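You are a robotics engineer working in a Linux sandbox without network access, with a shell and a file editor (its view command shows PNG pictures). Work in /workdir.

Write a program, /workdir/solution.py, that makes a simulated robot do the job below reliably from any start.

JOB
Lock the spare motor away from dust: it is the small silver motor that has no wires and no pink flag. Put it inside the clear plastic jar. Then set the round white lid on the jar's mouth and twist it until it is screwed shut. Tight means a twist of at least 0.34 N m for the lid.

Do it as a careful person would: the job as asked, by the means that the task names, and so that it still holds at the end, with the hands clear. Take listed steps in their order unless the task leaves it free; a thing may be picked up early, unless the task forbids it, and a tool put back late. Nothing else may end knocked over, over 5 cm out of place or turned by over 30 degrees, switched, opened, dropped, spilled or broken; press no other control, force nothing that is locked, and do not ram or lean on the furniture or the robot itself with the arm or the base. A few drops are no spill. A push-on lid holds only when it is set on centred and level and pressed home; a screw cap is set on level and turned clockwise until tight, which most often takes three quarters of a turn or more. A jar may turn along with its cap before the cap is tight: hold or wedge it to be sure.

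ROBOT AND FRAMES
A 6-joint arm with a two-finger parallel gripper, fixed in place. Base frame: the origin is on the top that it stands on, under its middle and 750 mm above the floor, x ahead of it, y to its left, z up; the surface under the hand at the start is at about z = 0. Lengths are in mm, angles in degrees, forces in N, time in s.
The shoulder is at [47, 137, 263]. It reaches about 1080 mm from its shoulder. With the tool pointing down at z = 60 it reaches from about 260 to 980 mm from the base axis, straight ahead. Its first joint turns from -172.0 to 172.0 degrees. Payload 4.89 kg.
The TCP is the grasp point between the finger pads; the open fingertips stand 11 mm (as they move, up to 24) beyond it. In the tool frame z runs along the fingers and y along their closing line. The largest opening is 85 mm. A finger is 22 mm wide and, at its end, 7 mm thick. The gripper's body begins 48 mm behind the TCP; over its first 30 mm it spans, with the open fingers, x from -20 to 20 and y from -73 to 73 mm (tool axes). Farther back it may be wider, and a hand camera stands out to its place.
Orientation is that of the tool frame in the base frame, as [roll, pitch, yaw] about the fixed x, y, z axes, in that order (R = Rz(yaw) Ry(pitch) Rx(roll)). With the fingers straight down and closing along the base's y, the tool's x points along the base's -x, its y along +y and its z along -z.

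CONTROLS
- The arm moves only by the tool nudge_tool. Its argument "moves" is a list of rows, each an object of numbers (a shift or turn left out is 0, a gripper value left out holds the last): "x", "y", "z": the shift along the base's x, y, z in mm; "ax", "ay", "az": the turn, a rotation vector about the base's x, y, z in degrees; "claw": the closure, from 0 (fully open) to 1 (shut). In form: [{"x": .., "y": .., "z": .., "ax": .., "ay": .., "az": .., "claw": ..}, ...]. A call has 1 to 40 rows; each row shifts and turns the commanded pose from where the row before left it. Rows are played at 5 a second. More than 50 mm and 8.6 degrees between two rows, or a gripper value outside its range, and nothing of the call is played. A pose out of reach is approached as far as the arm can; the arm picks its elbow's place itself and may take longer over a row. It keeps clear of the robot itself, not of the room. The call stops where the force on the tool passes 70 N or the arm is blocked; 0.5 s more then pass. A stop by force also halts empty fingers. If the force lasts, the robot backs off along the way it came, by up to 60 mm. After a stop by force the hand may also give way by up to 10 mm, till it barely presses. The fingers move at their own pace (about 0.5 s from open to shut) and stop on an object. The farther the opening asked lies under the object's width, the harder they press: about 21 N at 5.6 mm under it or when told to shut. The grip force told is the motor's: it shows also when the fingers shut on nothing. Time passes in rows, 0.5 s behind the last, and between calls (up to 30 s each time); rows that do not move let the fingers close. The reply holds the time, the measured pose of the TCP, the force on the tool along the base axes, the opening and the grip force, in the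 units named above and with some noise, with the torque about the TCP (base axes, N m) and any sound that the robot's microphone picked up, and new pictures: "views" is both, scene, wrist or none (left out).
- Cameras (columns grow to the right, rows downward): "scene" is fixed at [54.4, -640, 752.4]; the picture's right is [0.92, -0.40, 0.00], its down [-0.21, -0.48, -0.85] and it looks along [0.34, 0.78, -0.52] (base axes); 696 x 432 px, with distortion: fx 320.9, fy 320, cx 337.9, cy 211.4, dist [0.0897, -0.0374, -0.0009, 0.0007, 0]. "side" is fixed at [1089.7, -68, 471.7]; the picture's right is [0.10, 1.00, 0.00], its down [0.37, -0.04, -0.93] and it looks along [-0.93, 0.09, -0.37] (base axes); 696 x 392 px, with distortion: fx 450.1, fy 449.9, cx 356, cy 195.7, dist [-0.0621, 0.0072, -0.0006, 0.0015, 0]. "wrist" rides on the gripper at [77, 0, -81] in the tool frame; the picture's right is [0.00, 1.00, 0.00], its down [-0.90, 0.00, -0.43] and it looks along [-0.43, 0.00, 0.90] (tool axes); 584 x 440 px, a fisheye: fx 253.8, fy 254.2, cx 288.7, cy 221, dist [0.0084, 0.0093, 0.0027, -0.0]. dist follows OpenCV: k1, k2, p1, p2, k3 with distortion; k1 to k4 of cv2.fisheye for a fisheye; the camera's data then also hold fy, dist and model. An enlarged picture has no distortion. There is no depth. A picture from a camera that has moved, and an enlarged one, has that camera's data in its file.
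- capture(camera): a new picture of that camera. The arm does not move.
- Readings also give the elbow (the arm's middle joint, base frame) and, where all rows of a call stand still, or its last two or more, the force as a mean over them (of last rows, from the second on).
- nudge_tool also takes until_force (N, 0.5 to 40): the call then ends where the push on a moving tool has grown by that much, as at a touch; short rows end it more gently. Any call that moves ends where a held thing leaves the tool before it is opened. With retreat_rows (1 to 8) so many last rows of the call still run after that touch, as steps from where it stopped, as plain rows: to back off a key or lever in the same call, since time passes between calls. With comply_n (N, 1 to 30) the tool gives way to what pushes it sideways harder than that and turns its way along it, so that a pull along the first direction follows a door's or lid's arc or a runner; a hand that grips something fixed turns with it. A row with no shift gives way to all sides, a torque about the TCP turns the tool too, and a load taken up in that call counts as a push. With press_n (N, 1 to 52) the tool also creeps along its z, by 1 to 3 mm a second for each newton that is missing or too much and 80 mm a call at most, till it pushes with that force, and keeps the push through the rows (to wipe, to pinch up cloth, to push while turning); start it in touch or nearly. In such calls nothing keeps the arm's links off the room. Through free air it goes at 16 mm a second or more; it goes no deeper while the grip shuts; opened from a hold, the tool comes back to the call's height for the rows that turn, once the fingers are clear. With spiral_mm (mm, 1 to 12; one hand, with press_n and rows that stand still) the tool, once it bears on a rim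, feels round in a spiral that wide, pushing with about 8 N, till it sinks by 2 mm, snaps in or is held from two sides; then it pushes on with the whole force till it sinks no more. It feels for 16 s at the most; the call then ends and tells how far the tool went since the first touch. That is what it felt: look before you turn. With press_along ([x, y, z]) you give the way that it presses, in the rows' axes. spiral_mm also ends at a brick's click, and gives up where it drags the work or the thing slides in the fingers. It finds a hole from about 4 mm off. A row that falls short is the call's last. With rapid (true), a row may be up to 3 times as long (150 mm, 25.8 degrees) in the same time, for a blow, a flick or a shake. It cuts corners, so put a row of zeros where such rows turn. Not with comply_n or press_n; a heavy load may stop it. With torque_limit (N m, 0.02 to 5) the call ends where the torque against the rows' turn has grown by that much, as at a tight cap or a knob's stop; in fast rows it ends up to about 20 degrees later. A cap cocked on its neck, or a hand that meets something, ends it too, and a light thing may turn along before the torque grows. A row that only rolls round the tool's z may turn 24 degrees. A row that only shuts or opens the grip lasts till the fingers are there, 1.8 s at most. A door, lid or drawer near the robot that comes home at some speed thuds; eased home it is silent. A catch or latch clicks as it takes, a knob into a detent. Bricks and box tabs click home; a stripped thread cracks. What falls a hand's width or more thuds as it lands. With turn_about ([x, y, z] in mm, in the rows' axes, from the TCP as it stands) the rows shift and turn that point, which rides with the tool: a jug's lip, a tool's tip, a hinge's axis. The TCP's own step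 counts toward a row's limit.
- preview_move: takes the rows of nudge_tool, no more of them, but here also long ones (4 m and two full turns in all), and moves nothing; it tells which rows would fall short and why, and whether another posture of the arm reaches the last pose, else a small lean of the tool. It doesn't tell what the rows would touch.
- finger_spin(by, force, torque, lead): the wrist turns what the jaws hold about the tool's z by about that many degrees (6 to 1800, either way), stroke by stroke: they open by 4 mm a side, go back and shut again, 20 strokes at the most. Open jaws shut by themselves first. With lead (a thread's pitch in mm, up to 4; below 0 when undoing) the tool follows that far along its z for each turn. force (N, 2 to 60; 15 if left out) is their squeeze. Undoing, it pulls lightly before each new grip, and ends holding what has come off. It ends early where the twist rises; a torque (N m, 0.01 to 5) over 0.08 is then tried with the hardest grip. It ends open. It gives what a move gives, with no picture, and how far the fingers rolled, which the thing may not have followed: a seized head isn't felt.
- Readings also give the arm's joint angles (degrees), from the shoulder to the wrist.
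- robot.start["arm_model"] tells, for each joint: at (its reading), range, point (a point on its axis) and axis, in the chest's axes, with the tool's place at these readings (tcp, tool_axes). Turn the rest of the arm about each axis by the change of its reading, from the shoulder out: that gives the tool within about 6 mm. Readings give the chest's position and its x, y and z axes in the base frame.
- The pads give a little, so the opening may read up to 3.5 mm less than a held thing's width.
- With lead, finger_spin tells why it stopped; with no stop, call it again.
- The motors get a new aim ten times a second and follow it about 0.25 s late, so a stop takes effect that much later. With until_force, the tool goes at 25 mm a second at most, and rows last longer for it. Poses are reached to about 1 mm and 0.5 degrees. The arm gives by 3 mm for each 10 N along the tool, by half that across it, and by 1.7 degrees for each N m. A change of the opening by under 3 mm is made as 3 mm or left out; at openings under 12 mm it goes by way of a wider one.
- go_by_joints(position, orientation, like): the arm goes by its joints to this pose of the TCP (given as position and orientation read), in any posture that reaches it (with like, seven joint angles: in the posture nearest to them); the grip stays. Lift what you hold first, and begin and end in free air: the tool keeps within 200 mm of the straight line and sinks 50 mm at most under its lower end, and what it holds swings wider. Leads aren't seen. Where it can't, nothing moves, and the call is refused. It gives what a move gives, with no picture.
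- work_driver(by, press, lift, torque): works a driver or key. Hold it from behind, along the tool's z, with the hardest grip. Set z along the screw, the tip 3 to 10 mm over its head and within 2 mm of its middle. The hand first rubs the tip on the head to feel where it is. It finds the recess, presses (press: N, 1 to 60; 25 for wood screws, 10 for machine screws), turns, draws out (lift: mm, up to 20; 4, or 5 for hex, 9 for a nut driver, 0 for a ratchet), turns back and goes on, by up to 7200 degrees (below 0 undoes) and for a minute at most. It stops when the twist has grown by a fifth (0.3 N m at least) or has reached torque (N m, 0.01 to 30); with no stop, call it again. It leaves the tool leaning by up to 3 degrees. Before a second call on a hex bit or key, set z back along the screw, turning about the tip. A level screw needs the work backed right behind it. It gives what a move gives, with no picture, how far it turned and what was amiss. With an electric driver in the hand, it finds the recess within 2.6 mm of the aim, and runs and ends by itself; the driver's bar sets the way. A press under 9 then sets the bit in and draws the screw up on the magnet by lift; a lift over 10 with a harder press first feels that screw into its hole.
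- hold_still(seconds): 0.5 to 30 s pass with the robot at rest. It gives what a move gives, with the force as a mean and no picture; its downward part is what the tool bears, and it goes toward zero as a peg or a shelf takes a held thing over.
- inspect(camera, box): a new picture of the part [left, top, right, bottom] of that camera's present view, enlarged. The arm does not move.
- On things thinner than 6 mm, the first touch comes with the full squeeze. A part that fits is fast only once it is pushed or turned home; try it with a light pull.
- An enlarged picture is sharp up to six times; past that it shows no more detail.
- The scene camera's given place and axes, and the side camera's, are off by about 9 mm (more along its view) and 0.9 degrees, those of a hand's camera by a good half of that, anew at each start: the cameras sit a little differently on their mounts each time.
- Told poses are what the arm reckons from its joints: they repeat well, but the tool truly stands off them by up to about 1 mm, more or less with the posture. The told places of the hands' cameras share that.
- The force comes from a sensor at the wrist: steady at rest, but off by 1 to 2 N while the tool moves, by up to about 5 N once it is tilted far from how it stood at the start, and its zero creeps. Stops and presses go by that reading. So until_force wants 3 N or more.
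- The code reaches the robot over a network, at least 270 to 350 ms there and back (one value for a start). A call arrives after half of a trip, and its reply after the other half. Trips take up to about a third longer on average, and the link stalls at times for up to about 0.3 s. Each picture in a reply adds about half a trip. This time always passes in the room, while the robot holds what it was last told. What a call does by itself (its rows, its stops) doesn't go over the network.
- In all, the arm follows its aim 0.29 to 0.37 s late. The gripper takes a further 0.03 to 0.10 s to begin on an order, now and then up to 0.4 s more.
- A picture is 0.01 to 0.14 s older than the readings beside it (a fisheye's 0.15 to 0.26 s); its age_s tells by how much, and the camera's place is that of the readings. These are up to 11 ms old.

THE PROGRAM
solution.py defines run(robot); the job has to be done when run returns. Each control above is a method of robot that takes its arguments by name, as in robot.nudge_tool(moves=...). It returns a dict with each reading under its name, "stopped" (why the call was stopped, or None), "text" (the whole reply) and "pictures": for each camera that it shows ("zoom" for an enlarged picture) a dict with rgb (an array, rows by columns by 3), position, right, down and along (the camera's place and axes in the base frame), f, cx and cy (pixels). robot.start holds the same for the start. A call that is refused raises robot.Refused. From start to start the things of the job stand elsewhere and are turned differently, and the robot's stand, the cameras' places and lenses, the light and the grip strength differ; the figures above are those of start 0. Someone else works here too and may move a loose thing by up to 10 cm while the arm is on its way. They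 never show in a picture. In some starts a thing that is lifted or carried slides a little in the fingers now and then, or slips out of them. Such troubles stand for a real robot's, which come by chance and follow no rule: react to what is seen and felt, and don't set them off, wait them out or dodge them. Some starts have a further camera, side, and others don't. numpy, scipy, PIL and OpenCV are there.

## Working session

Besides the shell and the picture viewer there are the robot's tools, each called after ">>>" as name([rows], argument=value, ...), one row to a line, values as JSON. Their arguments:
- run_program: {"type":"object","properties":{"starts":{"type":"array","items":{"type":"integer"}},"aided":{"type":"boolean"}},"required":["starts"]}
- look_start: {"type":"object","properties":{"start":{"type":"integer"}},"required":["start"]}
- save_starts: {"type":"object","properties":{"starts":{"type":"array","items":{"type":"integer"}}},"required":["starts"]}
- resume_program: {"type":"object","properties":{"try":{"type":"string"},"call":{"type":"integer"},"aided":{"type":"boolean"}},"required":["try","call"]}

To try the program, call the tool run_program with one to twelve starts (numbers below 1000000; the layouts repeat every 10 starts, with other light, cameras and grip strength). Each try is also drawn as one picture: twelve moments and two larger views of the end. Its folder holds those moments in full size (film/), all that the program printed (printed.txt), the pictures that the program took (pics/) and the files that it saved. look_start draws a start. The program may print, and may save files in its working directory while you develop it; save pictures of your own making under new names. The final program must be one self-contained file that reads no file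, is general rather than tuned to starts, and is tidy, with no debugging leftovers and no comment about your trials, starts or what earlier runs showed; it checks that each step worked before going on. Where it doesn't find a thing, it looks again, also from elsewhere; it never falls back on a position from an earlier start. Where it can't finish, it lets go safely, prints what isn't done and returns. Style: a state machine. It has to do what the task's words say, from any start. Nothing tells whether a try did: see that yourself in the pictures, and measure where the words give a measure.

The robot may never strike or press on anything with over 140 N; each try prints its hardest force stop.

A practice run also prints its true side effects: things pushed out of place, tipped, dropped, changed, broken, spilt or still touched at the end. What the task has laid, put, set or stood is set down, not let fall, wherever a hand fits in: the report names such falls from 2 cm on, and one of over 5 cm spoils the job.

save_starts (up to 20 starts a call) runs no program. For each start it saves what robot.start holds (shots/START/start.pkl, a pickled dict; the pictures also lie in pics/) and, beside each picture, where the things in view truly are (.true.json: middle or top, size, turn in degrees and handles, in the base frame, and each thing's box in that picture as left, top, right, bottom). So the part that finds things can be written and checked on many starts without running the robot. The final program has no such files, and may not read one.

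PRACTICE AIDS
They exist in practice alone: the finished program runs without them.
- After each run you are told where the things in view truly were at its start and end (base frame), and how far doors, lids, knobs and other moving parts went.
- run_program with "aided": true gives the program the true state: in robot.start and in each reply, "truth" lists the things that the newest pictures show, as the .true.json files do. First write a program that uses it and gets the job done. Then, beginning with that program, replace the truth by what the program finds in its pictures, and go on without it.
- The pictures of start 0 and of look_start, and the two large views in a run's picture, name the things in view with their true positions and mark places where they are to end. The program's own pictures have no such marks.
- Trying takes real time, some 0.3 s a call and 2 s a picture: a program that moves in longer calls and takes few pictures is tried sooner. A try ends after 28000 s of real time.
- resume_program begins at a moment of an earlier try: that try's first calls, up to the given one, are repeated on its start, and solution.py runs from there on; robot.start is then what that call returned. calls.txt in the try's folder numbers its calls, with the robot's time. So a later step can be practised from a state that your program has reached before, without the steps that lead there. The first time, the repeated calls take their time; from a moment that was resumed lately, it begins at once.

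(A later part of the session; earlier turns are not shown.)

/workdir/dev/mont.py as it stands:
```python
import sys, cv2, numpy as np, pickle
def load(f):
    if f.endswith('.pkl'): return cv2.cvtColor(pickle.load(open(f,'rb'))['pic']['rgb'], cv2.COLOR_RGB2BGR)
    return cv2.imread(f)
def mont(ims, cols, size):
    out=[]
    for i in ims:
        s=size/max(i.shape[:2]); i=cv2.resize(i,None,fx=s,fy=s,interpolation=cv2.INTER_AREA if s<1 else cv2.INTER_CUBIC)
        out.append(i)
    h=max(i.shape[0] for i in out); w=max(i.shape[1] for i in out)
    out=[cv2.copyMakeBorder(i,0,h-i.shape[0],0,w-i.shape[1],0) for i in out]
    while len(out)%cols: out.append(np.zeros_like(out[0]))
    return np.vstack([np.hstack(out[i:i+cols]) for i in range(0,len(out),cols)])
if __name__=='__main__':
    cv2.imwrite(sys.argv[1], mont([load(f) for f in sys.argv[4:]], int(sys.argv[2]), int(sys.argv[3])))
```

>>> run_program(starts=[47020,47021,47022,47023,47024,47025,47026,47027,47028,47029])

```text
start 47020: the program ran to its end; ended at 198 s after 112 calls; force stops 0; side effects: none; picture: runs/066_start47020/film.png
truly, at the start (base frame, mm): spare motor middle [369.0, 73.0, 8.0], turned -39.0 degrees; parts jar middle [299.0, -161.0, 49.0], turned -100.0 degrees; left pad outer key middle [504.0, -16.0, 25.0], slid to -0.0 (shut 0.0, open 2.0); left pad reverse key middle [519.0, -29.0, 25.0], slid to -0.0 (shut 0.0, open 2.0); left pad forward key middle [517.0, -2.0, 25.0], slid to -0.0 (shut 0.0, open 2.0); left pad inner key middle [532.0, -15.0, 25.0], slid to -0.0 (shut 0.0, open 2.0); right pad inner key middle [572.0, -9.0, 25.0], slid to -0.0 (shut 0.0, open 2.0); remote control lid middle [550.0, -20.0, 20.0], turned to -0.0 degrees (shut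 0.0, open 125.0); right pad reverse key middle [585.0, -22.0, 25.0], slid to -0.0 (shut 0.0, open 2.0); right pad outer key middle [597.0, -7.0, 25.0], slid to -0.0 (shut 0.0, open 2.0); lithium cell middle [553.0, -40.0, 9.0], turned 6.0 degrees; remote control middle [551.0, -18.0, 10.0], turned 6.0 degrees; far small motor middle [554.0, 75.0, 8.0], turned -176.0 degrees; near small motor middle [617.0, 31.0, 8.0], turned -172.0 degrees; far gear motor middle [572.0, 86.0, 5.0], turned 176.0 degrees; green and black wire middle [573.0, 94.0, 4.0]
truly, at the end (base frame, mm): spare motor middle [300.0, -159.0, 12.0], turned -158.0 degrees; parts jar middle [301.0, -162.0, 49.0], turned -119.0 degrees; lid middle [301.0, -162.0, 94.0], turned 92.0 degrees; left pad reverse key middle [519.0, -29.0, 25.0], slid to -0.0 (shut 0.0, open 2.0); left pad outer key middle [504.0, -16.0, 25.0], slid to -0.0 (shut 0.0, open 2.0); left pad inner key middle [532.0, -15.0, 25.0], slid to -0.0 (shut 0.0, open 2.0); left pad forward key middle [517.0, -2.0, 25.0], slid to -0.0 (shut 0.0, open 2.0); lithium cell middle [553.0, -40.0, 9.0], turned 6.0 degrees; remote control lid middle [550.0, -20.0, 20.0], turned to -0.0 degrees (shut 0.0, open 125.0); remote control middle [551.0, -18.0, 10.0], turned 6.0 degrees; right pad inner key middle [572.0, -9.0, 25.0], slid to -0.0 (shut 0.0, open 2.0); right pad reverse key middle [585.0, -22.0, 25.0], slid to -0.0 (shut 0.0, open 2.0); right pad forward key middle [583.0, 6.0, 25.0], slid to -0.0 (shut 0.0, open 2.0); right pad outer key middle [597.0, -7.0, 25.0], slid to -0.0 (shut 0.0, open 2.0); bottle cap middle [291.0, 130.0, 10.0], turned 30.0 degrees; far small motor flag middle [554.0, 70.0, 8.0], turned to 0.0 degrees (shut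 0.0, open 360.0)
truly, parts that move: left pad outer key slides from 0 (shut) to 2 (open) mm: -0 at the start, -0 to -0 on the way, -0 at the end; left pad reverse key slides from 0 (shut) to 2 (open) mm: -0 at the start, -0 to -0 on the way, -0 at the end; left pad forward key slides from 0 (shut) to 2 (open) mm: -0 at the start, -0 to -0 on the way, -0 at the end; left pad inner key slides from 0 (shut) to 2 (open) mm: -0 at the start, -0 to -0 on the way, -0 at the end; right pad inner key slides from 0 (shut) to 2 (open) mm: -0 at the start, -0 to -0 on the way, -0 at the end; remote control lid turns from 0 (shut) to 125 (open) degrees: -0 at the start, -0 to -0 on the way, -0 at the end; right pad reverse key slides from 0 (shut) to 2 (open) mm: -0 at the start, -0 to -0 on the way, -0 at the end; right pad outer key slides from 0 (shut) to 2 (open) mm: -0 at the start, -0 to -0 on the way, -0 at the end
state: calibrate
state: find things
state: pick motor
state: put motor
state: check motor
state: pick lid
state: set lid
state: run down
state: tighten
state: check lid
done

start 47021: the program ran to its end; ended at 220 s after 114 calls; force stops 0; side effects: none; picture: runs/066_start47021/film.png
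truly, at the start (base frame, mm): spare motor middle [456.0, 73.0, 8.0], turned 145.0 degrees; parts jar middle [462.0, -311.0, 49.0], turned 84.0 degrees; wall lamp switch middle [470.0, 416.0, 559.0], turned to 12.0 degrees (shut -12.0, open 12.0); tape roll middle [480.0, 276.0, 5.0], turned 0.0 degrees; left pad forward key middle [567.0, -2.0, 25.0], slid to -0.0 (shut 0.0, open 2.0); far small motor middle [604.0, 75.0, 8.0], turned -176.0 degrees; far small motor flag middle [604.0, 70.0, 8.0], turned to 0.0 degrees (shut 0.0, open 360.0); left pad outer key middle [554.0, -16.0, 25.0], slid to -0.0 (shut 0.0, open 2.0); blue and red wire middle [624.0, 96.0, 3.0]; green and black wire middle [623.0, 94.0, 4.0]; green and black wire middle [637.0, 130.0, 3.0]; blue and red wire middle [638.0, 129.0, 3.0]; far gear motor middle [622.0, 86.0, 5.0], turned 176.0 degrees; left pad inner key middle [582.0, -15.0, 25.0], slid to -0.0 (shut 0.0, open 2.0); bottle cap middle [341.0, 171.0, 10.0], turned 90.0 degrees; right pad forward key middle [633.0, 6.0, 25.0], slid to -0.0 (shut 0.0, open 2.0)
truly, at the end (base frame, mm): spare motor middle [460.0, -319.0, 12.0], turned 0.0 degrees; parts jar middle [462.0, -313.0, 49.0], turned 41.0 degrees; lid middle [462.0, -313.0, 94.0], turned 111.0 degrees; left pad reverse key middle [569.0, -29.0, 25.0], slid to -0.0 (shut 0.0, open 2.0); lithium cell middle [603.0, -40.0, 9.0], turned 6.0 degrees; left pad outer key middle [554.0, -16.0, 25.0], slid to -0.0 (shut 0.0, open 2.0); left pad inner key middle [582.0, -15.0, 25.0], slid to -0.0 (shut 0.0, open 2.0); remote control lid middle [600.0, -20.0, 20.0], turned to -0.0 degrees (shut 0.0, open 125.0); right pad reverse key middle [635.0, -22.0, 25.0], slid to -0.0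 (shut 0.0, open 2.0); left pad forward key middle [567.0, -2.0, 25.0], slid to -0.0 (shut 0.0, open 2.0); remote control middle [601.0, -18.0, 10.0], turned 6.0 degrees; right pad inner key middle [622.0, -9.0, 25.0], slid to -0.0 (shut 0.0, open 2.0); right pad outer key middle [647.0, -7.0, 25.0], slid to -0.0 (shut 0.0, open 2.0)
truly, parts that move: wall lamp switch turns from -12 (shut) to 12 (open) degrees: 12 at the start, 12 to 12 on the way, 12 at the end; left pad forward key slides from 0 (shut) to 2 (open) mm: -0 at the start, -0 to -0 on the way, -0 at the end; far small motor flag turns from 0 (shut) to 360 (open) degrees: 0 at the start, 0 to 0 on the way, 0 at the end; left pad outer key slides from 0 (shut) to 2 (open) mm: -0 at the start, -0 to -0 on the way, -0 at the end; left pad inner key slides from 0 (shut) to 2 (open) mm: -0 at the start, -0 to -0 on the way, -0 at the end; right pad forward key slides from 0 (shut) to 2 (open) mm: -0 at the start, -0 to -0 on the way, -0 at the end; left pad reverse key slides from 0 (shut) to 2 (open) mm: -0 at the start, -0 to -0 on the way, -0 at the end; remote control lid turns from 0 (shut) to 125 (open) degrees: -0 at the start, -0 to -0 on the way, -0 at the end
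state: calibrate
state: find things
state: pick motor
state: put motor
state: check motor
state: pick lid
state: set lid
state: run down
state: tighten
state: check lid
done

start 47022: the program ran to its end; ended at 214 s after 115 calls; force stops 0; side effects: none; picture: runs/066_start47022/film.png
truly, at the start (base frame, mm): spare motor middle [479.0, 185.0, 8.0], turned -55.0 degrees; parts jar middle [300.0, -260.0, 49.0], turned -90.0 degrees
truly, at the end (base frame, mm): spare motor middle [299.0, -258.0, 12.0], turned -173.0 degrees; parts jar middle [299.0, -261.0, 49.0], turned -111.0 degrees; lid middle [299.0, -261.0, 94.0], turned 116.0 degrees; left pad reverse key middle [519.0, -29.0, 25.0], slid to -0.0 (shut 0.0, open 2.0); left pad outer key middle [504.0, -16.0, 25.0], slid to -0.0 (shut 0.0, open 2.0); left pad inner key middle [532.0, -15.0, 25.0], slid to -0.0 (shut 0.0, open 2.0); lithium cell middle [553.0, -40.0, 9.0], turned 6.0 degrees; left pad forward key middle [517.0, -2.0, 25.0], slid to -0.0 (shut 0.0, open 2.0); remote control lid middle [550.0, -20.0, 20.0], turned to -0.0 degrees (shut 0.0, open 125.0); remote control middle [551.0, -18.0, 10.0], turned 6.0 degrees
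truly, parts that move: left pad outer key slides from 0 (shut) to 2 (open) mm: -0 at the start, -0 to -0 on the way, -0 at the end; left pad reverse key slides from 0 (shut) to 2 (open) mm: -0 at the start, -0 to -0 on the way, -0 at the end; left pad forward key slides from 0 (shut) to 2 (open) mm: -0 at the start, -0 to -0 on the way, -0 at the end; left pad inner key slides from 0 (shut) to 2 (open) mm: -0 at the start, -0 to -0 on the way, -0 at the end; remote control lid turns from 0 (shut) to 125 (open) degrees: -0 at the start, -0 to -0 on the way, -0 at the end; right pad inner key slides from 0 (shut) to 2 (open) mm: -0 at the start, -0 to -0 on the way, -0 at the end; right pad reverse key slides from 0 (shut) to 2 (open) mm: -0 at the start, -0 to -0 on the way, -0 at the end; right pad forward key slides from 0 (shut) to 2 (open) mm: -0 at the start, -0 to -0 on the way, -0 at the end
state: calibrate
state: find things
state: pick motor
state: put motor
state: check motor
state: pick lid
state: set lid
state: run down
state: tighten
state: check lid
done

start 47023: the program ran to its end; ended at 201 s after 111 calls; force stops 0; side effects: none; picture: runs/066_start47023/film.png
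truly, at the start (base frame, mm): spare motor middle [488.0, 1.0, 8.0], turned -21.0 degrees; parts jar middle [321.0, -109.0, 49.0], turned 9.0 degrees; left pad reverse key middle [569.0, -29.0, 25.0], slid to -0.0 (shut 0.0, open 2.0); left pad outer key middle [554.0, -16.0, 25.0], slid to -0.0 (shut 0.0, open 2.0); left pad inner key middle [582.0, -15.0, 25.0], slid to -0.0 (shut 0.0, open 2.0); left pad forward key middle [567.0, -2.0, 25.0], slid to -0.0 (shut 0.0, open 2.0); right pad inner key middle [622.0, -9.0, 25.0], slid to -0.0 (shut 0.0, open 2.0); remote control lid middle [600.0, -20.0, 20.0], turned to -0.0 degrees (shut 0.0, open 125.0); right pad reverse key middle [635.0, -22.0, 25.0], slid to -0.0 (shut 0.0, open 2.0); right pad forward key middle [633.0, 6.0, 25.0], slid to -0.0 (shut 0.0, open 2.0); right pad outer key middle [647.0, -7.0, 25.0], slid to -0.0 (shut 0.0, open 2.0); lithium cell middle [603.0, -40.0, 9.0], turned 6.0 degrees; remote control middle [601.0, -18.0, 10.0], turned 6.0 degrees; far small motor middle [604.0, 75.0, 8.0], turned -176.0 degrees; near small motor middle [667.0, 31.0, 8.0], turned -172.0 degrees; far gear motor middle [622.0, 86.0, 5.0], turned 176.0 degrees
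truly, at the end (base frame, mm): spare motor middle [321.0, -108.0, 12.0], turned -150.0 degrees; parts jar middle [322.0, -110.0, 49.0], turned -9.0 degrees; lid middle [322.0, -110.0, 94.0], turned 90.0 degrees; left pad outer key middle [554.0, -16.0, 25.0], slid to -0.0 (shut 0.0, open 2.0); left pad reverse key middle [569.0, -29.0, 25.0], slid to -0.0 (shut 0.0, open 2.0); left pad forward key middle [567.0, -2.0, 25.0], slid to -0.0 (shut 0.0, open 2.0); left pad inner key middle [582.0, -15.0, 25.0], slid to -0.0 (shut 0.0, open 2.0); remote control lid middle [600.0, -20.0, 20.0], turned to -0.0 degrees (shut 0.0, open 125.0); lithium cell middle [603.0, -40.0, 9.0], turned 6.0 degrees; remote control middle [601.0, -18.0, 10.0], turned 6.0 degrees; right pad inner key middle [622.0, -9.0, 25.0], slid to -0.0 (shut 0.0, open 2.0); right pad reverse key middle [635.0, -22.0, 25.0], slid to -0.0 (shut 0.0, open 2.0); right pad forward key middle [633.0, 6.0, 25.0], slid to -0.0 (shut 0.0, open 2.0); bottle cap middle [341.0, 130.0, 10.0], turned 30.0 degrees; right pad outer key middle [647.0, -7.0, 25.0], slid to -0.0 (shut 0.0, open 2.0); bottle cap middle [287.0, 130.0, 10.0], turned 0.0 degrees
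truly, parts that move: left pad reverse key slides from 0 (shut) to 2 (open) mm: -0 at the start, -0 to -0 on the way, -0 at the end; left pad outer key slides from 0 (shut) to 2 (open) mm: -0 at the start, -0 to -0 on the way, -0 at the end; left pad inner key slides from 0 (shut) to 2 (open) mm: -0 at the start, -0 to -0 on the way, -0 at the end; left pad forward key slides from 0 (shut) to 2 (open) mm: -0 at the start, -0 to -0 on the way, -0 at the end; right pad inner key slides from 0 (shut) to 2 (open) mm: -0 at the start, -0 to -0 on the way, -0 at the end; remote control lid turns from 0 (shut) to 125 (open) degrees: -0 at the start, -0 to -0 on the way, -0 at the end; right pad reverse key slides from 0 (shut) to 2 (open) mm: -0 at the start, -0 to -0 on the way, -0 at the end; right pad forward key slides from 0 (shut) to 2 (open) mm: -0 at the start, -0 to -0 on the way, -0 at the end
state: calibrate
state: find things
state: pick motor
state: put motor
state: check motor
state: pick lid
state: set lid
state: run down
state: tighten
state: check lid
done

start 47024: the program ran to its end; ended at 206 s after 114 calls; force stops 0; side effects: none; picture: runs/066_start47024/film.png
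truly, at the start (base frame, mm): spare motor middle [409.0, 59.0, 8.0], turned -59.0 degrees; parts jar middle [287.0, -205.0, 49.0], turned -3.0 degrees
truly, at the end (base frame, mm): spare motor middle [285.0, -208.0, 12.0], turned 177.0 degrees; parts jar middle [286.0, -209.0, 49.0], turned -38.0 degrees; lid middle [286.0, -209.0, 94.0], turned 88.0 degrees; left pad outer key middle [554.0, -16.0, 25.0], slid to -0.0 (shut 0.0, open 2.0); left pad reverse key middle [569.0, -29.0, 25.0], slid to -0.0 (shut 0.0, open 2.0); left pad forward key middle [567.0, -2.0, 25.0], slid to -0.0 (shut 0.0, open 2.0); left pad inner key middle [582.0, -15.0, 25.0], slid to -0.0 (shut 0.0, open 2.0); lithium cell middle [603.0, -40.0, 9.0], turned 6.0 degrees; remote control lid middle [600.0, -20.0, 20.0], turned to -0.0 degrees (shut 0.0, open 125.0); remote control middle [601.0, -18.0, 10.0], turned 6.0 degrees
truly, parts that move: left pad reverse key slides from 0 (shut) to 2 (open) mm: -0 at the start, -0 to -0 on the way, -0 at the end; left pad forward key slides from 0 (shut) to 2 (open) mm: -0 at the start, -0 to -0 on the way, -0 at the end; left pad inner key slides from 0 (shut) to 2 (open) mm: -0 at the start, -0 to -0 on the way, -0 at the end; remote control lid turns from 0 (shut) to 125 (open) degrees: -0 at the start, -0 to -0 on the way, -0 at the end; right pad reverse key slides from 0 (shut) to 2 (open) mm: -0 at the start, -0 to -0 on the way, -0 at the end; right pad outer key slides from 0 (shut) to 2 (open) mm: -0 at the start, -0 to -0 on the way, -0 at the end; left pad outer key slides from 0 (shut) to 2 (open) mm: -0 at the start, -0 to -0 on the way, -0 at the end; spare motor shaft turns from 0 (shut) to 360 (open) degrees: -0 at the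 start, -0 to -0 on the way, -0 at the end
state: calibrate
state: find things
state: pick motor
state: put motor
state: check motor
state: pick lid
state: set lid
state: run down
state: tighten
state: check lid
done

start 47025: the program ran to its end; ended at 277 s after 156 calls; force stops 0; side effects: none; picture: runs/066_start47025/film.png
truly, at the start (base frame, mm): spare motor middle [486.0, 54.0, 8.0], turned -19.0 degrees; parts jar middle [369.0, -205.0, 49.0], turned -147.0 degrees
truly, at the end (base frame, mm): spare motor middle [369.0, -205.0, 12.0], turned -157.0 degrees; parts jar middle [370.0, -207.0, 49.0], turned -167.0 degrees; lid middle [370.0, -207.0, 94.0], turned 97.0 degrees; left pad reverse key middle [569.0, -29.0, 25.0], slid to -0.0 (shut 0.0, open 2.0); left pad outer key middle [554.0, -16.0, 25.0], slid to -0.0 (shut 0.0, open 2.0); left pad inner key middle [582.0, -15.0, 25.0], slid to -0.0 (shut 0.0, open 2.0); left pad forward key middle [567.0, -2.0, 25.0], slid to -0.0 (shut 0.0, open 2.0); lithium cell middle [603.0, -40.0, 9.0], turned 6.0 degrees; remote control lid middle [600.0, -20.0, 20.0], turned to -0.0 degrees (shut 0.0, open 125.0); remote control middle [601.0, -18.0, 10.0], turned 6.0 degrees; right pad reverse key middle [635.0, -22.0, 25.0], slid to -0.0 (shut 0.0, open 2.0); right pad inner key middle [622.0, -9.0, 25.0], slid to -0.0 (shut 0.0, open 2.0); right pad outer key middle [647.0, -7.0, 25.0], slid to -0.0 (shut 0.0, open 2.0); right pad forward key middle [633.0, 6.0, 25.0], slid to -0.0 (shut 0.0, open 2.0)
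truly, parts that move: left pad outer key slides from 0 (shut) to 2 (open) mm: -0 at the start, -0 to -0 on the way, -0 at the end; left pad reverse key slides from 0 (shut) to 2 (open) mm: -0 at the start, -0 to -0 on the way, -0 at the end; left pad forward key slides from 0 (shut) to 2 (open) mm: -0 at the start, -0 to -0 on the way, -0 at the end; left pad inner key slides from 0 (shut) to 2 (open) mm: -0 at the start, -0 to -0 on the way, -0 at the end; remote control lid turns from 0 (shut) to 125 (open) degrees: -0 at the start, -0 to -0 on the way, -0 at the end; right pad inner key slides from 0 (shut) to 2 (open) mm: -0 at the start, -0 to -0 on the way, -0 at the end; right pad reverse key slides from 0 (shut) to 2 (open) mm: -0 at the start, -0 to -0 on the way, -0 at the end; right pad forward key slides from 0 (shut) to 2 (open) mm: -0 at the start, -0 to -0 on the way, -0 at the end
state: calibrate
state: find things
state: pick motor
state: put back
state: check motor
state: pick motor
state: put motor
state: check motor
state: pick lid
state: put back
state: pick lid
state: set lid
state: run down
state: tighten
state: check lid
done

start 47026: the program ran to its end; ended at 214 s after 114 calls; force stops 0; side effects: none; picture: runs/066_start47026/film.png
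truly, at the start (base frame, mm): spare motor middle [419.0, -58.0, 8.0], turned 84.0 degrees; parts jar middle [256.0, -213.0, 49.0], turned 57.0 degrees; lid middle [550.0, -210.0, 8.0], turned 0.0 degrees
truly, at the end (base frame, mm): spare motor middle [259.0, -218.0, 12.0], turned 5.0 degrees; parts jar middle [257.0, -218.0, 49.0], turned 36.0 degrees; lid middle [257.0, -218.0, 94.0], turned 100.0 degrees; left pad reverse key middle [469.0, -29.0, 25.0], slid to -0.0 (shut 0.0, open 2.0); left pad outer key middle [454.0, -16.0, 25.0], slid to -0.0 (shut 0.0, open 2.0); left pad inner key middle [482.0, -15.0, 25.0], slid to -0.0 (shut 0.0, open 2.0); left pad forward key middle [467.0, -2.0, 25.0], slid to -0.0 (shut 0.0, open 2.0); lithium cell middle [503.0, -40.0, 9.0], turned 6.0 degrees; remote control lid middle [500.0, -20.0, 20.0], turned to -0.0 degrees (shut 0.0, open 125.0); remote control middle [501.0, -18.0, 10.0], turned 6.0 degrees; right pad reverse key middle [535.0, -22.0, 25.0], slid to -0.0 (shut 0.0, open 2.0); right pad inner key middle [522.0, -9.0, 25.0], slid to -0.0 (shut 0.0, open 2.0); right pad outer key middle [547.0, -7.0, 25.0], slid to -0.0 (shut 0.0, open 2.0); right pad forward key middle [533.0, 6.0, 25.0], slid to -0.0 (shut 0.0, open 2.0)
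truly, parts that move: left pad reverse key slides from 0 (shut) to 2 (open) mm: -0 at the start, -0 to -0 on the way, -0 at the end; left pad inner key slides from 0 (shut) to 2 (open) mm: -0 at the start, -0 to -0 on the way, -0 at the end; left pad outer key slides from 0 (shut) to 2 (open) mm: -0 at the start, -0 to -0 on the way, -0 at the end; left pad forward key slides from 0 (shut) to 2 (open) mm: -0 at the start, -0 to -0 on the way, -0 at the end; right pad inner key slides from 0 (shut) to 2 (open) mm: -0 at the start, -0 to -0 on the way, -0 at the end; right pad reverse key slides from 0 (shut) to 2 (open) mm: -0 at the start, -0 to -0 on the way, -0 at the end; remote control lid turns from 0 (shut) to 125 (open) degrees: -0 at the start, -0 to -0 on the way, -0 at the end; right pad forward key slides from 0 (shut) to 2 (open) mm: -0 at the start, -0 to -0 on the way, -0 at the end
state: calibrate
state: find things
state: pick motor
state: put motor
state: check motor
state: pick lid
state: set lid
state: run down
state: tighten
state: check lid
done

start 47027: the program ran to its end; ended at 203 s after 114 calls; force stops 0; side effects: none; picture: runs/066_start47027/film.png
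truly, at the start (base frame, mm): spare motor middle [375.0, -50.0, 8.0], turned -137.0 degrees; parts jar middle [364.0, -214.0, 49.0], turned -103.0 degrees; left pad forward key middle [567.0, -2.0, 25.0], slid to -0.0 (shut 0.0, open 2.0); left pad outer key middle [554.0, -16.0, 25.0], slid to -0.0 (shut 0.0, open 2.0); left pad inner key middle [582.0, -15.0, 25.0], slid to -0.0 (shut 0.0, open 2.0); left pad reverse key middle [569.0, -29.0, 25.0], slid to -0.0 (shut 0.0, open 2.0); right pad inner key middle [622.0, -9.0, 25.0], slid to -0.0 (shut 0.0, open 2.0); right pad forward key middle [633.0, 6.0, 25.0], slid to -0.0 (shut 0.0, open 2.0); remote control lid middle [600.0, -20.0, 20.0], turned to -0.0 degrees (shut 0.0, open 125.0); far small motor middle [604.0, 75.0, 8.0], turned -176.0 degrees; tape roll middle [480.0, 158.0, 5.0], turned 0.0 degrees; right pad reverse key middle [635.0, -22.0, 25.0], slid to -0.0 (shut 0.0, open 2.0); right pad outer key middle [647.0, -7.0, 25.0], slid to -0.0 (shut 0.0, open 2.0); far gear motor middle [622.0, 86.0, 5.0], turned 176.0 degrees; green and black wire middle [623.0, 94.0, 4.0]; blue and red wire middle [624.0, 96.0, 3.0]
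truly, at the end (base frame, mm): spare motor middle [362.0, -217.0, 12.0], turned -166.0 degrees; parts jar middle [363.0, -219.0, 49.0], turned -130.0 degrees; lid middle [363.0, -219.0, 94.0], turned 100.0 degrees; left pad reverse key middle [569.0, -29.0, 25.0], slid to -0.0 (shut 0.0, open 2.0); left pad outer key middle [554.0, -16.0, 25.0], slid to -0.0 (shut 0.0, open 2.0); left pad inner key middle [582.0, -15.0, 25.0], slid to -0.0 (shut 0.0, open 2.0); left pad forward key middle [567.0, -2.0, 25.0], slid to -0.0 (shut 0.0, open 2.0); lithium cell middle [603.0, -40.0, 9.0], turned 6.0 degrees; remote control lid middle [600.0, -20.0, 20.0], turned to -0.0 degrees (shut 0.0, open 125.0); remote control middle [601.0, -18.0, 10.0], turned 6.0 degrees; right pad reverse key middle [635.0, -22.0, 25.0], slid to -0.0 (shut 0.0, open 2.0); right pad inner key middle [622.0, -9.0, 25.0], slid to -0.0 (shut 0.0, open 2.0); right pad outer key middle [647.0, -7.0, 25.0], slid to -0.0 (shut 0.0, open 2.0); right pad forward key middle [633.0, 6.0, 25.0], slid to -0.0 (shut 0.0, open 2.0)
truly, parts that move: left pad forward key slides from 0 (shut) to 2 (open) mm: -0 at the start, -0 to -0 on the way, -0 at the end; left pad outer key slides from 0 (shut) to 2 (open) mm: -0 at the start, -0 to -0 on the way, -0 at the end; left pad inner key slides from 0 (shut) to 2 (open) mm: -0 at the start, -0 to -0 on the way, -0 at the end; left pad reverse key slides from 0 (shut) to 2 (open) mm: -0 at the start, -0 to -0 on the way, -0 at the end; right pad inner key slides from 0 (shut) to 2 (open) mm: -0 at the start, -0 to -0 on the way, -0 at the end; right pad forward key slides from 0 (shut) to 2 (open) mm: -0 at the start, -0 to -0 on the way, -0 at the end; remote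 control lid turns from 0 (shut) to 125 (open) degrees: -0 at the start, -0 to -0 on the way, -0 at the end; right pad reverse key slides from 0 (shut) to 2 (open) mm: -0 at the start, -0 to -0 on the way, -0 at the end
state: calibrate
state: find things
state: pick motor
state: put motor
state: check motor
state: pick lid
state: set lid
state: run down
state: tighten
state: check lid
done

start 47028: the program ran to its end; ended at 204 s after 111 calls; force stops 0; side effects: none; picture: runs/066_start47028/film.png
truly, at the start (base frame, mm): spare motor middle [536.0, -90.0, 8.0], turned 168.0 degrees; parts jar middle [425.0, -214.0, 49.0], turned -95.0 degrees; right pad reverse key middle [585.0, -22.0, 25.0], slid to -0.0 (shut 0.0, open 2.0); right pad outer key middle [597.0, -7.0, 25.0], slid to -0.0 (shut 0.0, open 2.0); right pad inner key middle [572.0, -9.0, 25.0], slid to -0.0 (shut 0.0, open 2.0); right pad forward key middle [583.0, 6.0, 25.0], slid to -0.0 (shut 0.0, open 2.0); left pad reverse key middle [519.0, -29.0, 25.0], slid to -0.0 (shut 0.0, open 2.0); left pad inner key middle [532.0, -15.0, 25.0], slid to -0.0 (shut 0.0, open 2.0); remote control lid middle [550.0, -20.0, 20.0], turned to -0.0 degrees (shut 0.0, open 125.0); lithium cell middle [553.0, -40.0, 9.0], turned 6.0 degrees; left pad outer key middle [504.0, -16.0, 25.0], slid to -0.0 (shut 0.0, open 2.0); left pad forward key middle [517.0, -2.0, 25.0], slid to -0.0 (shut 0.0, open 2.0); lid middle [600.0, -210.0, 8.0], turned 0.0 degrees; remote control middle [551.0, -18.0, 10.0], turned 6.0 degrees; near small motor middle [617.0, 31.0, 8.0], turned -172.0 degrees; near gear motor middle [636.0, 37.0, 5.0], turned -154.0 degrees
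truly, at the end (base frame, mm): spare motor middle [424.0, -215.0, 12.0], turned -163.0 degrees; parts jar middle [425.0, -218.0, 49.0], turned -125.0 degrees; lid middle [425.0, -218.0, 94.0], turned 98.0 degrees; left pad reverse key middle [519.0, -29.0, 25.0], slid to -0.0 (shut 0.0, open 2.0); left pad outer key middle [504.0, -16.0, 25.0], slid to -0.0 (shut 0.0, open 2.0); lithium cell middle [553.0, -40.0, 9.0], turned 6.0 degrees; left pad inner key middle [532.0, -15.0, 25.0], slid to -0.0 (shut 0.0, open 2.0); remote control lid middle [550.0, -20.0, 20.0], turned to -0.0 degrees (shut 0.0, open 125.0); right pad reverse key middle [585.0, -22.0, 25.0], slid to -0.0 (shut 0.0, open 2.0); left pad forward key middle [517.0, -2.0, 25.0], slid to -0.0 (shut 0.0, open 2.0); right pad inner key middle [572.0, -9.0, 25.0], slid to -0.0 (shut 0.0, open 2.0); remote control middle [551.0, -18.0, 10.0], turned 6.0 degrees; right pad outer key middle [597.0, -7.0, 25.0], slid to -0.0 (shut 0.0, open 2.0); right pad forward key middle [583.0, 6.0, 25.0], slid to -0.0 (shut 0.0, open 2.0); near small motor flag middle [617.0, 26.0, 8.0], turned to -0.0 degrees (shut 0.0, open 360.0); near small motor middle [617.0, 31.0, 8.0], turned -172.0 degrees
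truly, parts that move: right pad reverse key slides from 0 (shut) to 2 (open) mm: -0 at the start, -0 to -0 on the way, -0 at the end; right pad outer key slides from 0 (shut) to 2 (open) mm: -0 at the start, -0 to -0 on the way, -0 at the end; right pad inner key slides from 0 (shut) to 2 (open) mm: -0 at the start, -0 to -0 on the way, -0 at the end; right pad forward key slides from 0 (shut) to 2 (open) mm: -0 at the start, -0 to -0 on the way, -0 at the end; left pad reverse key slides from 0 (shut) to 2 (open) mm: -0 at the start, -0 to -0 on the way, -0 at the end; left pad inner key slides from 0 (shut) to 2 (open) mm: -0 at the start, -0 to -0 on the way, -0 at the end; remote control lid turns from 0 (shut) to 125 (open) degrees: -0 at the start, -0 to -0 on the way, -0 at the end; left pad outer key slides from 0 (shut) to 2 (open) mm: -0 at the start, -0 to -0 on the way, -0 at the end
state: calibrate
state: find things
state: pick motor
state: put motor
state: check motor
state: pick lid
state: set lid
state: run down
state: tighten
state: check lid
done

start 47029: the program ran to its end; ended at 203 s after 110 calls; force stops 0; side effects: none; picture: runs/066_start47029/film.png
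truly, at the start (base frame, mm): spare motor middle [408.0, 184.0, 8.0], turned -58.0 degrees; parts jar middle [276.0, -206.0, 49.0], turned 12.0 degrees
truly, at the end (base frame, mm): spare motor middle [275.0, -205.0, 12.0], turned -167.0 degrees; parts jar middle [276.0, -207.0, 49.0], turned -5.0 degrees; lid middle [276.0, -207.0, 94.0], turned 102.0 degrees; left pad reverse key middle [519.0, -29.0, 25.0], slid to -0.0 (shut 0.0, open 2.0); left pad outer key middle [504.0, -16.0, 25.0], slid to -0.0 (shut 0.0, open 2.0); left pad inner key middle [532.0, -15.0, 25.0], slid to -0.0 (shut 0.0, open 2.0); left pad forward key middle [517.0, -2.0, 25.0], slid to -0.0 (shut 0.0, open 2.0); lithium cell middle [553.0, -40.0, 9.0], turned 6.0 degrees; remote control lid middle [550.0, -20.0, 20.0], turned to -0.0 degrees (shut 0.0, open 125.0); remote control middle [551.0, -18.0, 10.0], turned 6.0 degrees; right pad inner key middle [572.0, -9.0, 25.0], slid to -0.0 (shut 0.0, open 2.0); right pad reverse key middle [585.0, -22.0, 25.0], slid to -0.0 (shut 0.0, open 2.0); right pad forward key middle [583.0, 6.0, 25.0], slid to -0.0 (shut 0.0, open 2.0); right pad outer key middle [597.0, -7.0, 25.0], slid to -0.0 (shut 0.0, open 2.0)
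truly, parts that move: left pad outer key slides from 0 (shut) to 2 (open) mm: -0 at the start, -0 to -0 on the way, -0 at the end; left pad reverse key slides from 0 (shut) to 2 (open) mm: -0 at the start, -0 to -0 on the way, -0 at the end; left pad forward key slides from 0 (shut) to 2 (open) mm: -0 at the start, -0 to -0 on the way, -0 at the end; left pad inner key slides from 0 (shut) to 2 (open) mm: -0 at the start, -0 to -0 on the way, -0 at the end; remote control lid turns from 0 (shut) to 125 (open) degrees: -0 at the start, -0 to -0 on the way, -0 at the end; right pad inner key slides from 0 (shut) to 2 (open) mm: -0 at the start, -0 to -0 on the way, -0 at the end; right pad reverse key slides from 0 (shut) to 2 (open) mm: -0 at the start, -0 to -0 on the way, -0 at the end; right pad forward key slides from 0 (shut) to 2 (open) mm: -0 at the start, -0 to -0 on the way, -0 at the end
state: calibrate
state: find things
state: pick motor
state: put motor
state: check motor
state: pick lid
state: set lid
state: run down
state: tighten
state: check lid
done
```

```bash
cd /workdir && for s in 47022 47025 47026; do echo -n "$s: "; grep -E 'inspect|capture' runs/066_start$s/calls.txt | awk '{print $1}' | tail -7 | tr '\n' ' '; echo; done; ls runs/066_start47025/pics | grep png | sed 's/.png//' | tr '\n' ' '; python3 dev/sum.py 064; python3 dev/mont.py v/last_d.png 5 260 $(ls runs/066_start47025/pics/*_zoom.png | tail -n +9)
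cat > solution.py <<'E'
def run(robot):
    truth = {t["name"]: t for t in robot.capture(camera="wrist")["truth"]}
    print("SETON", truth["lid"]["centre"], "lid-jar", (truth["lid"]["yaw"] - truth["parts jar"]["yaw"]) % 360)
E
```

```text
47022: 73 74 79 85 89 101 114 
47025: 114 115 120 126 130 141 155 
47026: 73 74 79 85 89 100 113 
000_scene 000_side 000_wrist 005_wrist 006_zoom 010_zoom 014_zoom 017_zoom 021_zoom 025_zoom 029_wrist 030_zoom 034_wrist 035_zoom 039_zoom 042_zoom 057_zoom 058_zoom 062_zoom 063_wrist 064_zoom 068_zoom 083_zoom 093_zoom 094_zoom 099_zoom 102_zoom 103_zoom 108_zoom 124_zoom 127_zoom 128_zoom 133_zoom 141_zoom 143_zoom 148_zoom 155_zoom 160_zoom 172_zoom 188_zoom 064_start3316 .. rundow tig chelid [done] | run:0/0 tig:245/-7 che:263/-21
```

View /workdir/v/last_d.png

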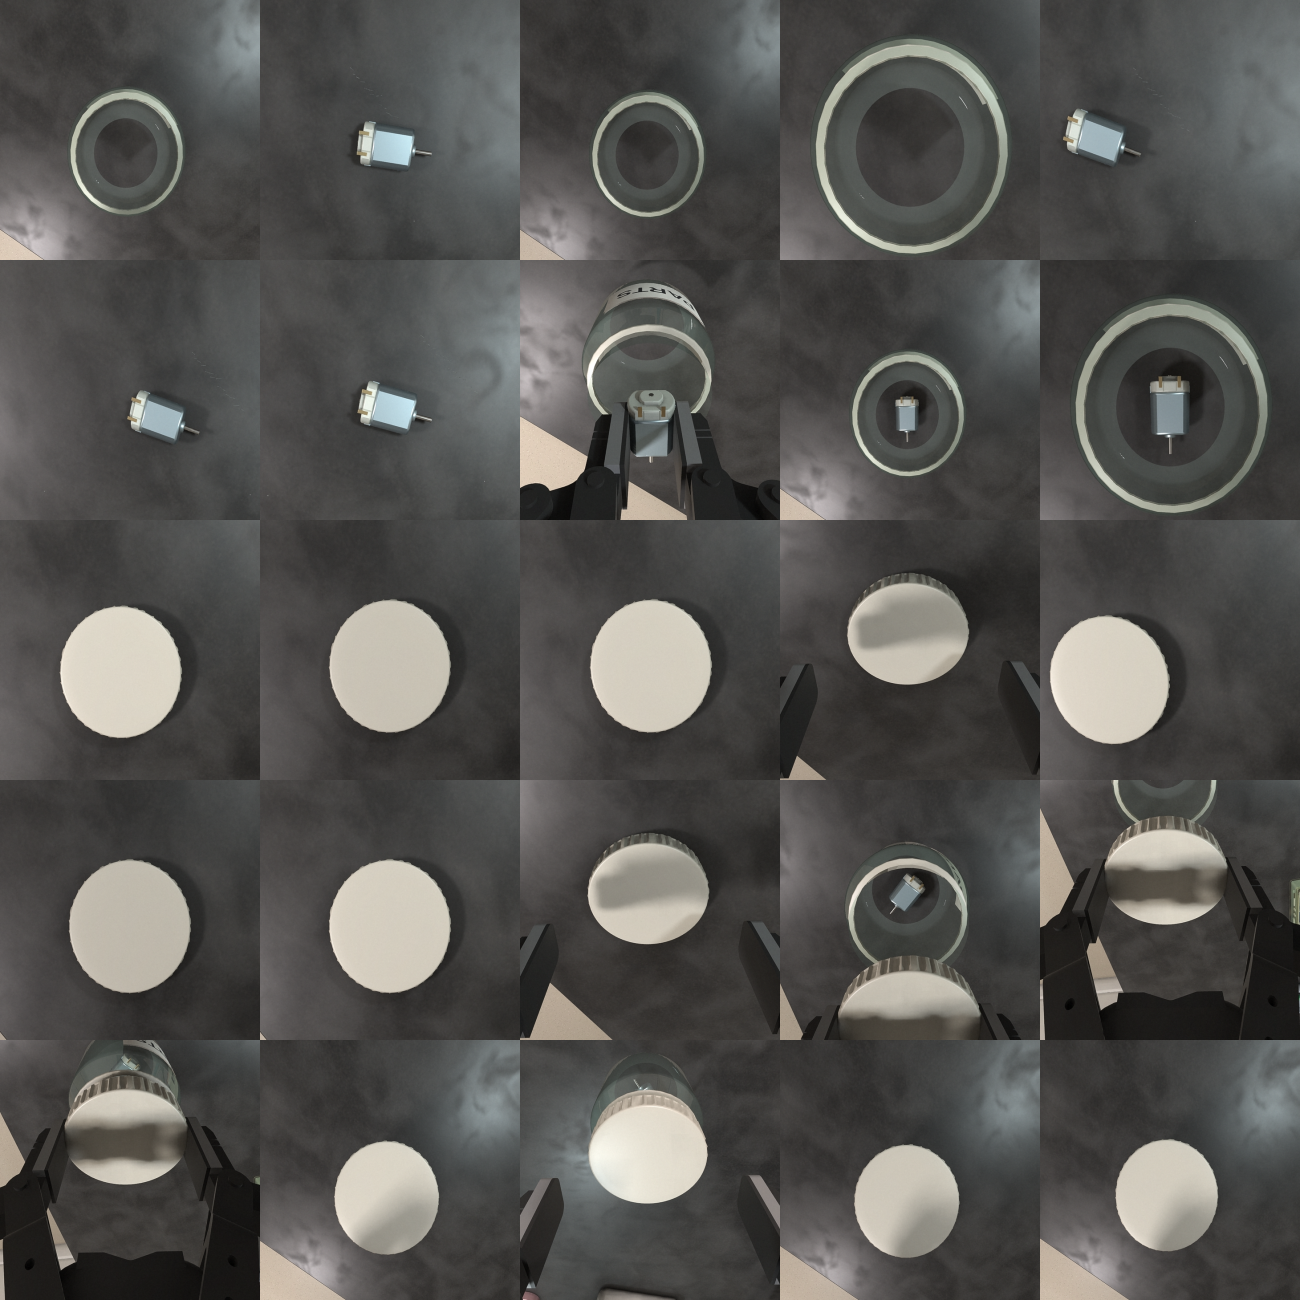

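>>> resume_program(try="066_start47022", call=85, aided=true)

```text
start 47022: the program ran to its end; ended at 141 s after 1 calls; force stops 0; side effects: none; picture: runs/067_start47022/film.png
truly, at the start (base frame, mm): spare motor middle [479.0, 185.0, 8.0], turned -55.0 degrees; parts jar middle [300.0, -260.0, 49.0], turned -90.0 degrees
truly, at the end (base frame, mm): spare motor middle [298.0, -258.0, 12.0], turned -152.0 degrees; parts jar middle [300.0, -260.0, 49.0], turned -90.0 degrees; lid middle [300.0, -260.0, 97.0], turned 40.0 degrees; left pad reverse key middle [519.0, -29.0, 25.0], slid to -0.0 (shut 0.0, open 2.0); left pad outer key middle [504.0, -16.0, 25.0], slid to -0.0 (shut 0.0, open 2.0); lithium cell middle [553.0, -40.0, 9.0], turned 6.0 degrees; left pad inner key middle [532.0, -15.0, 25.0], slid to -0.0 (shut 0.0, open 2.0); left pad forward key middle [517.0, -2.0, 25.0], slid to -0.0 (shut 0.0, open 2.0); remote control lid middle [550.0, -20.0, 20.0], turned to -0.0 degrees (shut 0.0, open 125.0); remote control middle [551.0, -18.0, 10.0], turned 6.0 degrees; right pad inner key middle [572.0, -9.0, 25.0], slid to -0.0 (shut 0.0, open 2.0); right pad outer key middle [597.0, -7.0, 25.0], slid to -0.0 (shut 0.0, open 2.0)
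truly, parts that move: left pad outer key slides from 0 (shut) to 2 (open) mm: -0 at the start, -0 to -0 on the way, -0 at the end; left pad reverse key slides from 0 (shut) to 2 (open) mm: -0 at the start, -0 to -0 on the way, -0 at the end; left pad forward key slides from 0 (shut) to 2 (open) mm: -0 at the start, -0 to -0 on the way, -0 at the end; left pad inner key slides from 0 (shut) to 2 (open) mm: -0 at the start, -0 to -0 on the way, -0 at the end; remote control lid turns from 0 (shut) to 125 (open) degrees: -0 at the start, -0 to -0 on the way, -0 at the end; right pad inner key slides from 0 (shut) to 2 (open) mm: -0 at the start, -0 to -0 on the way, -0 at the end; right pad reverse key slides from 0 (shut) to 2 (open) mm: -0 at the start, -0 to -0 on the way, -0 at the end; right pad forward key slides from 0 (shut) to 2 (open) mm: -0 at the start, -0 to -0 on the way, -0 at the end
SETON [300.0, -260.0, 97.0] lid-jar 130.0
```

>>> resume_program(try="066_start47025", call=126, aided=true)

```text
start 47025: the program ran to its end; ended at 208 s after 1 calls; force stops 0; side effects: none; picture: runs/068_start47025/film.png
truly, at the start (base frame, mm): spare motor middle [486.0, 54.0, 8.0], turned -19.0 degrees; parts jar middle [369.0, -205.0, 49.0], turned -147.0 degrees
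truly, at the end (base frame, mm): spare motor middle [367.0, -205.0, 12.0], turned -138.0 degrees; parts jar middle [369.0, -206.0, 49.0], turned -148.0 degrees; lid middle [369.0, -206.0, 97.0], turned 22.0 degrees; left pad reverse key middle [569.0, -29.0, 25.0], slid to -0.0 (shut 0.0, open 2.0); left pad outer key middle [554.0, -16.0, 25.0], slid to -0.0 (shut 0.0, open 2.0); lithium cell middle [603.0, -40.0, 9.0], turned 6.0 degrees; left pad inner key middle [582.0, -15.0, 25.0], slid to -0.0 (shut 0.0, open 2.0); left pad forward key middle [567.0, -2.0, 25.0], slid to -0.0 (shut 0.0, open 2.0); remote control lid middle [600.0, -20.0, 20.0], turned to -0.0 degrees (shut 0.0, open 125.0); remote control middle [601.0, -18.0, 10.0], turned 6.0 degrees; right pad reverse key middle [635.0, -22.0, 25.0], slid to -0.0 (shut 0.0, open 2.0); right pad inner key middle [622.0, -9.0, 25.0], slid to -0.0 (shut 0.0, open 2.0); right pad outer key middle [647.0, -7.0, 25.0], slid to -0.0 (shut 0.0, open 2.0); right pad forward key middle [633.0, 6.0, 25.0], slid to -0.0 (shut 0.0, open 2.0); near small motor flag middle [667.0, 26.0, 8.0], turned to -0.0 degrees (shut 0.0, open 360.0); near small motor middle [667.0, 31.0, 8.0], turned -172.0 degrees
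truly, parts that move: left pad outer key slides from 0 (shut) to 2 (open) mm: -0 at the start, -0 to -0 on the way, -0 at the end; left pad reverse key slides from 0 (shut) to 2 (open) mm: -0 at the start, -0 to -0 on the way, -0 at the end; left pad forward key slides from 0 (shut) to 2 (open) mm: -0 at the start, -0 to -0 on the way, -0 at the end; left pad inner key slides from 0 (shut) to 2 (open) mm: -0 at the start, -0 to -0 on the way, -0 at the end; remote control lid turns from 0 (shut) to 125 (open) degrees: -0 at the start, -0 to -0 on the way, -0 at the end; right pad inner key slides from 0 (shut) to 2 (open) mm: -0 at the start, -0 to -0 on the way, -0 at the end; right pad reverse key slides from 0 (shut) to 2 (open) mm: -0 at the start, -0 to -0 on the way, -0 at the end; right pad forward key slides from 0 (shut) to 2 (open) mm: -0 at the start, -0 to -0 on the way, -0 at the end
SETON [369.0, -206.0, 97.0] lid-jar 170.0
```

>>> resume_program(try="066_start47026", call=85, aided=true)

```text
start 47026: the program ran to its end; ended at 145 s after 1 calls; force stops 0; side effects: none; picture: runs/069_start47026/film.png
truly, at the start (base frame, mm): spare motor middle [419.0, -58.0, 8.0], turned 84.0 degrees; parts jar middle [256.0, -213.0, 49.0], turned 57.0 degrees; lid middle [550.0, -210.0, 8.0], turned 0.0 degrees
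truly, at the end (base frame, mm): spare motor middle [258.0, -217.0, 12.0], turned 27.0 degrees; parts jar middle [256.0, -217.0, 49.0], turned 58.0 degrees; lid middle [256.0, -217.0, 97.0], turned 26.0 degrees; left pad reverse key middle [469.0, -29.0, 25.0], slid to -0.0 (shut 0.0, open 2.0); left pad outer key middle [454.0, -16.0, 25.0], slid to -0.0 (shut 0.0, open 2.0); left pad inner key middle [482.0, -15.0, 25.0], slid to -0.0 (shut 0.0, open 2.0); lithium cell middle [503.0, -40.0, 9.0], turned 6.0 degrees; left pad forward key middle [467.0, -2.0, 25.0], slid to -0.0 (shut 0.0, open 2.0); remote control lid middle [500.0, -20.0, 20.0], turned to -0.0 degrees (shut 0.0, open 125.0); remote control middle [501.0, -18.0, 10.0], turned 6.0 degrees; right pad reverse key middle [535.0, -22.0, 25.0], slid to -0.0 (shut 0.0, open 2.0); right pad inner key middle [522.0, -9.0, 25.0], slid to -0.0 (shut 0.0, open 2.0); right pad outer key middle [547.0, -7.0, 25.0], slid to -0.0 (shut 0.0, open 2.0); right pad forward key middle [533.0, 6.0, 25.0], slid to -0.0 (shut 0.0, open 2.0); far small motor flag middle [504.0, 70.0, 8.0], turned to 0.0 degrees (shut 0.0, open 360.0); far small motor middle [504.0, 75.0, 8.0], turned -176.0 degrees
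truly, parts that move: left pad reverse key slides from 0 (shut) to 2 (open) mm: -0 at the start, -0 to -0 on the way, -0 at the end; left pad inner key slides from 0 (shut) to 2 (open) mm: -0 at the start, -0 to -0 on the way, -0 at the end; left pad outer key slides from 0 (shut) to 2 (open) mm: -0 at the start, -0 to -0 on the way, -0 at the end; left pad forward key slides from 0 (shut) to 2 (open) mm: -0 at the start, -0 to -0 on the way, -0 at the end; right pad inner key slides from 0 (shut) to 2 (open) mm: -0 at the start, -0 to -0 on the way, -0 at the end; right pad reverse key slides from 0 (shut) to 2 (open) mm: -0 at the start, -0 to -0 on the way, -0 at the end; remote control lid turns from 0 (shut) to 125 (open) degrees: -0 at the start, -0 to -0 on the way, -0 at the end; right pad forward key slides from 0 (shut) to 2 (open) mm: -0 at the start, -0 to -0 on the way, -0 at the end
SETON [256.0, -217.0, 97.0] lid-jar 328.0
```

```bash
cd /workdir && cp dev/final_d.py solution.py && md5sum solution.py && cmp solution.py runs/066_start47020/solution.py && echo same-as-tested && grep -nE 'open\(|truth|pickle|imread' solution.py; python3 -c "import ast;ast.parse(open('solution.py').read())"
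```

```text
f4ffe2b9829808f4bd0cb5242acc1b71  solution.py
same-as-tested
```

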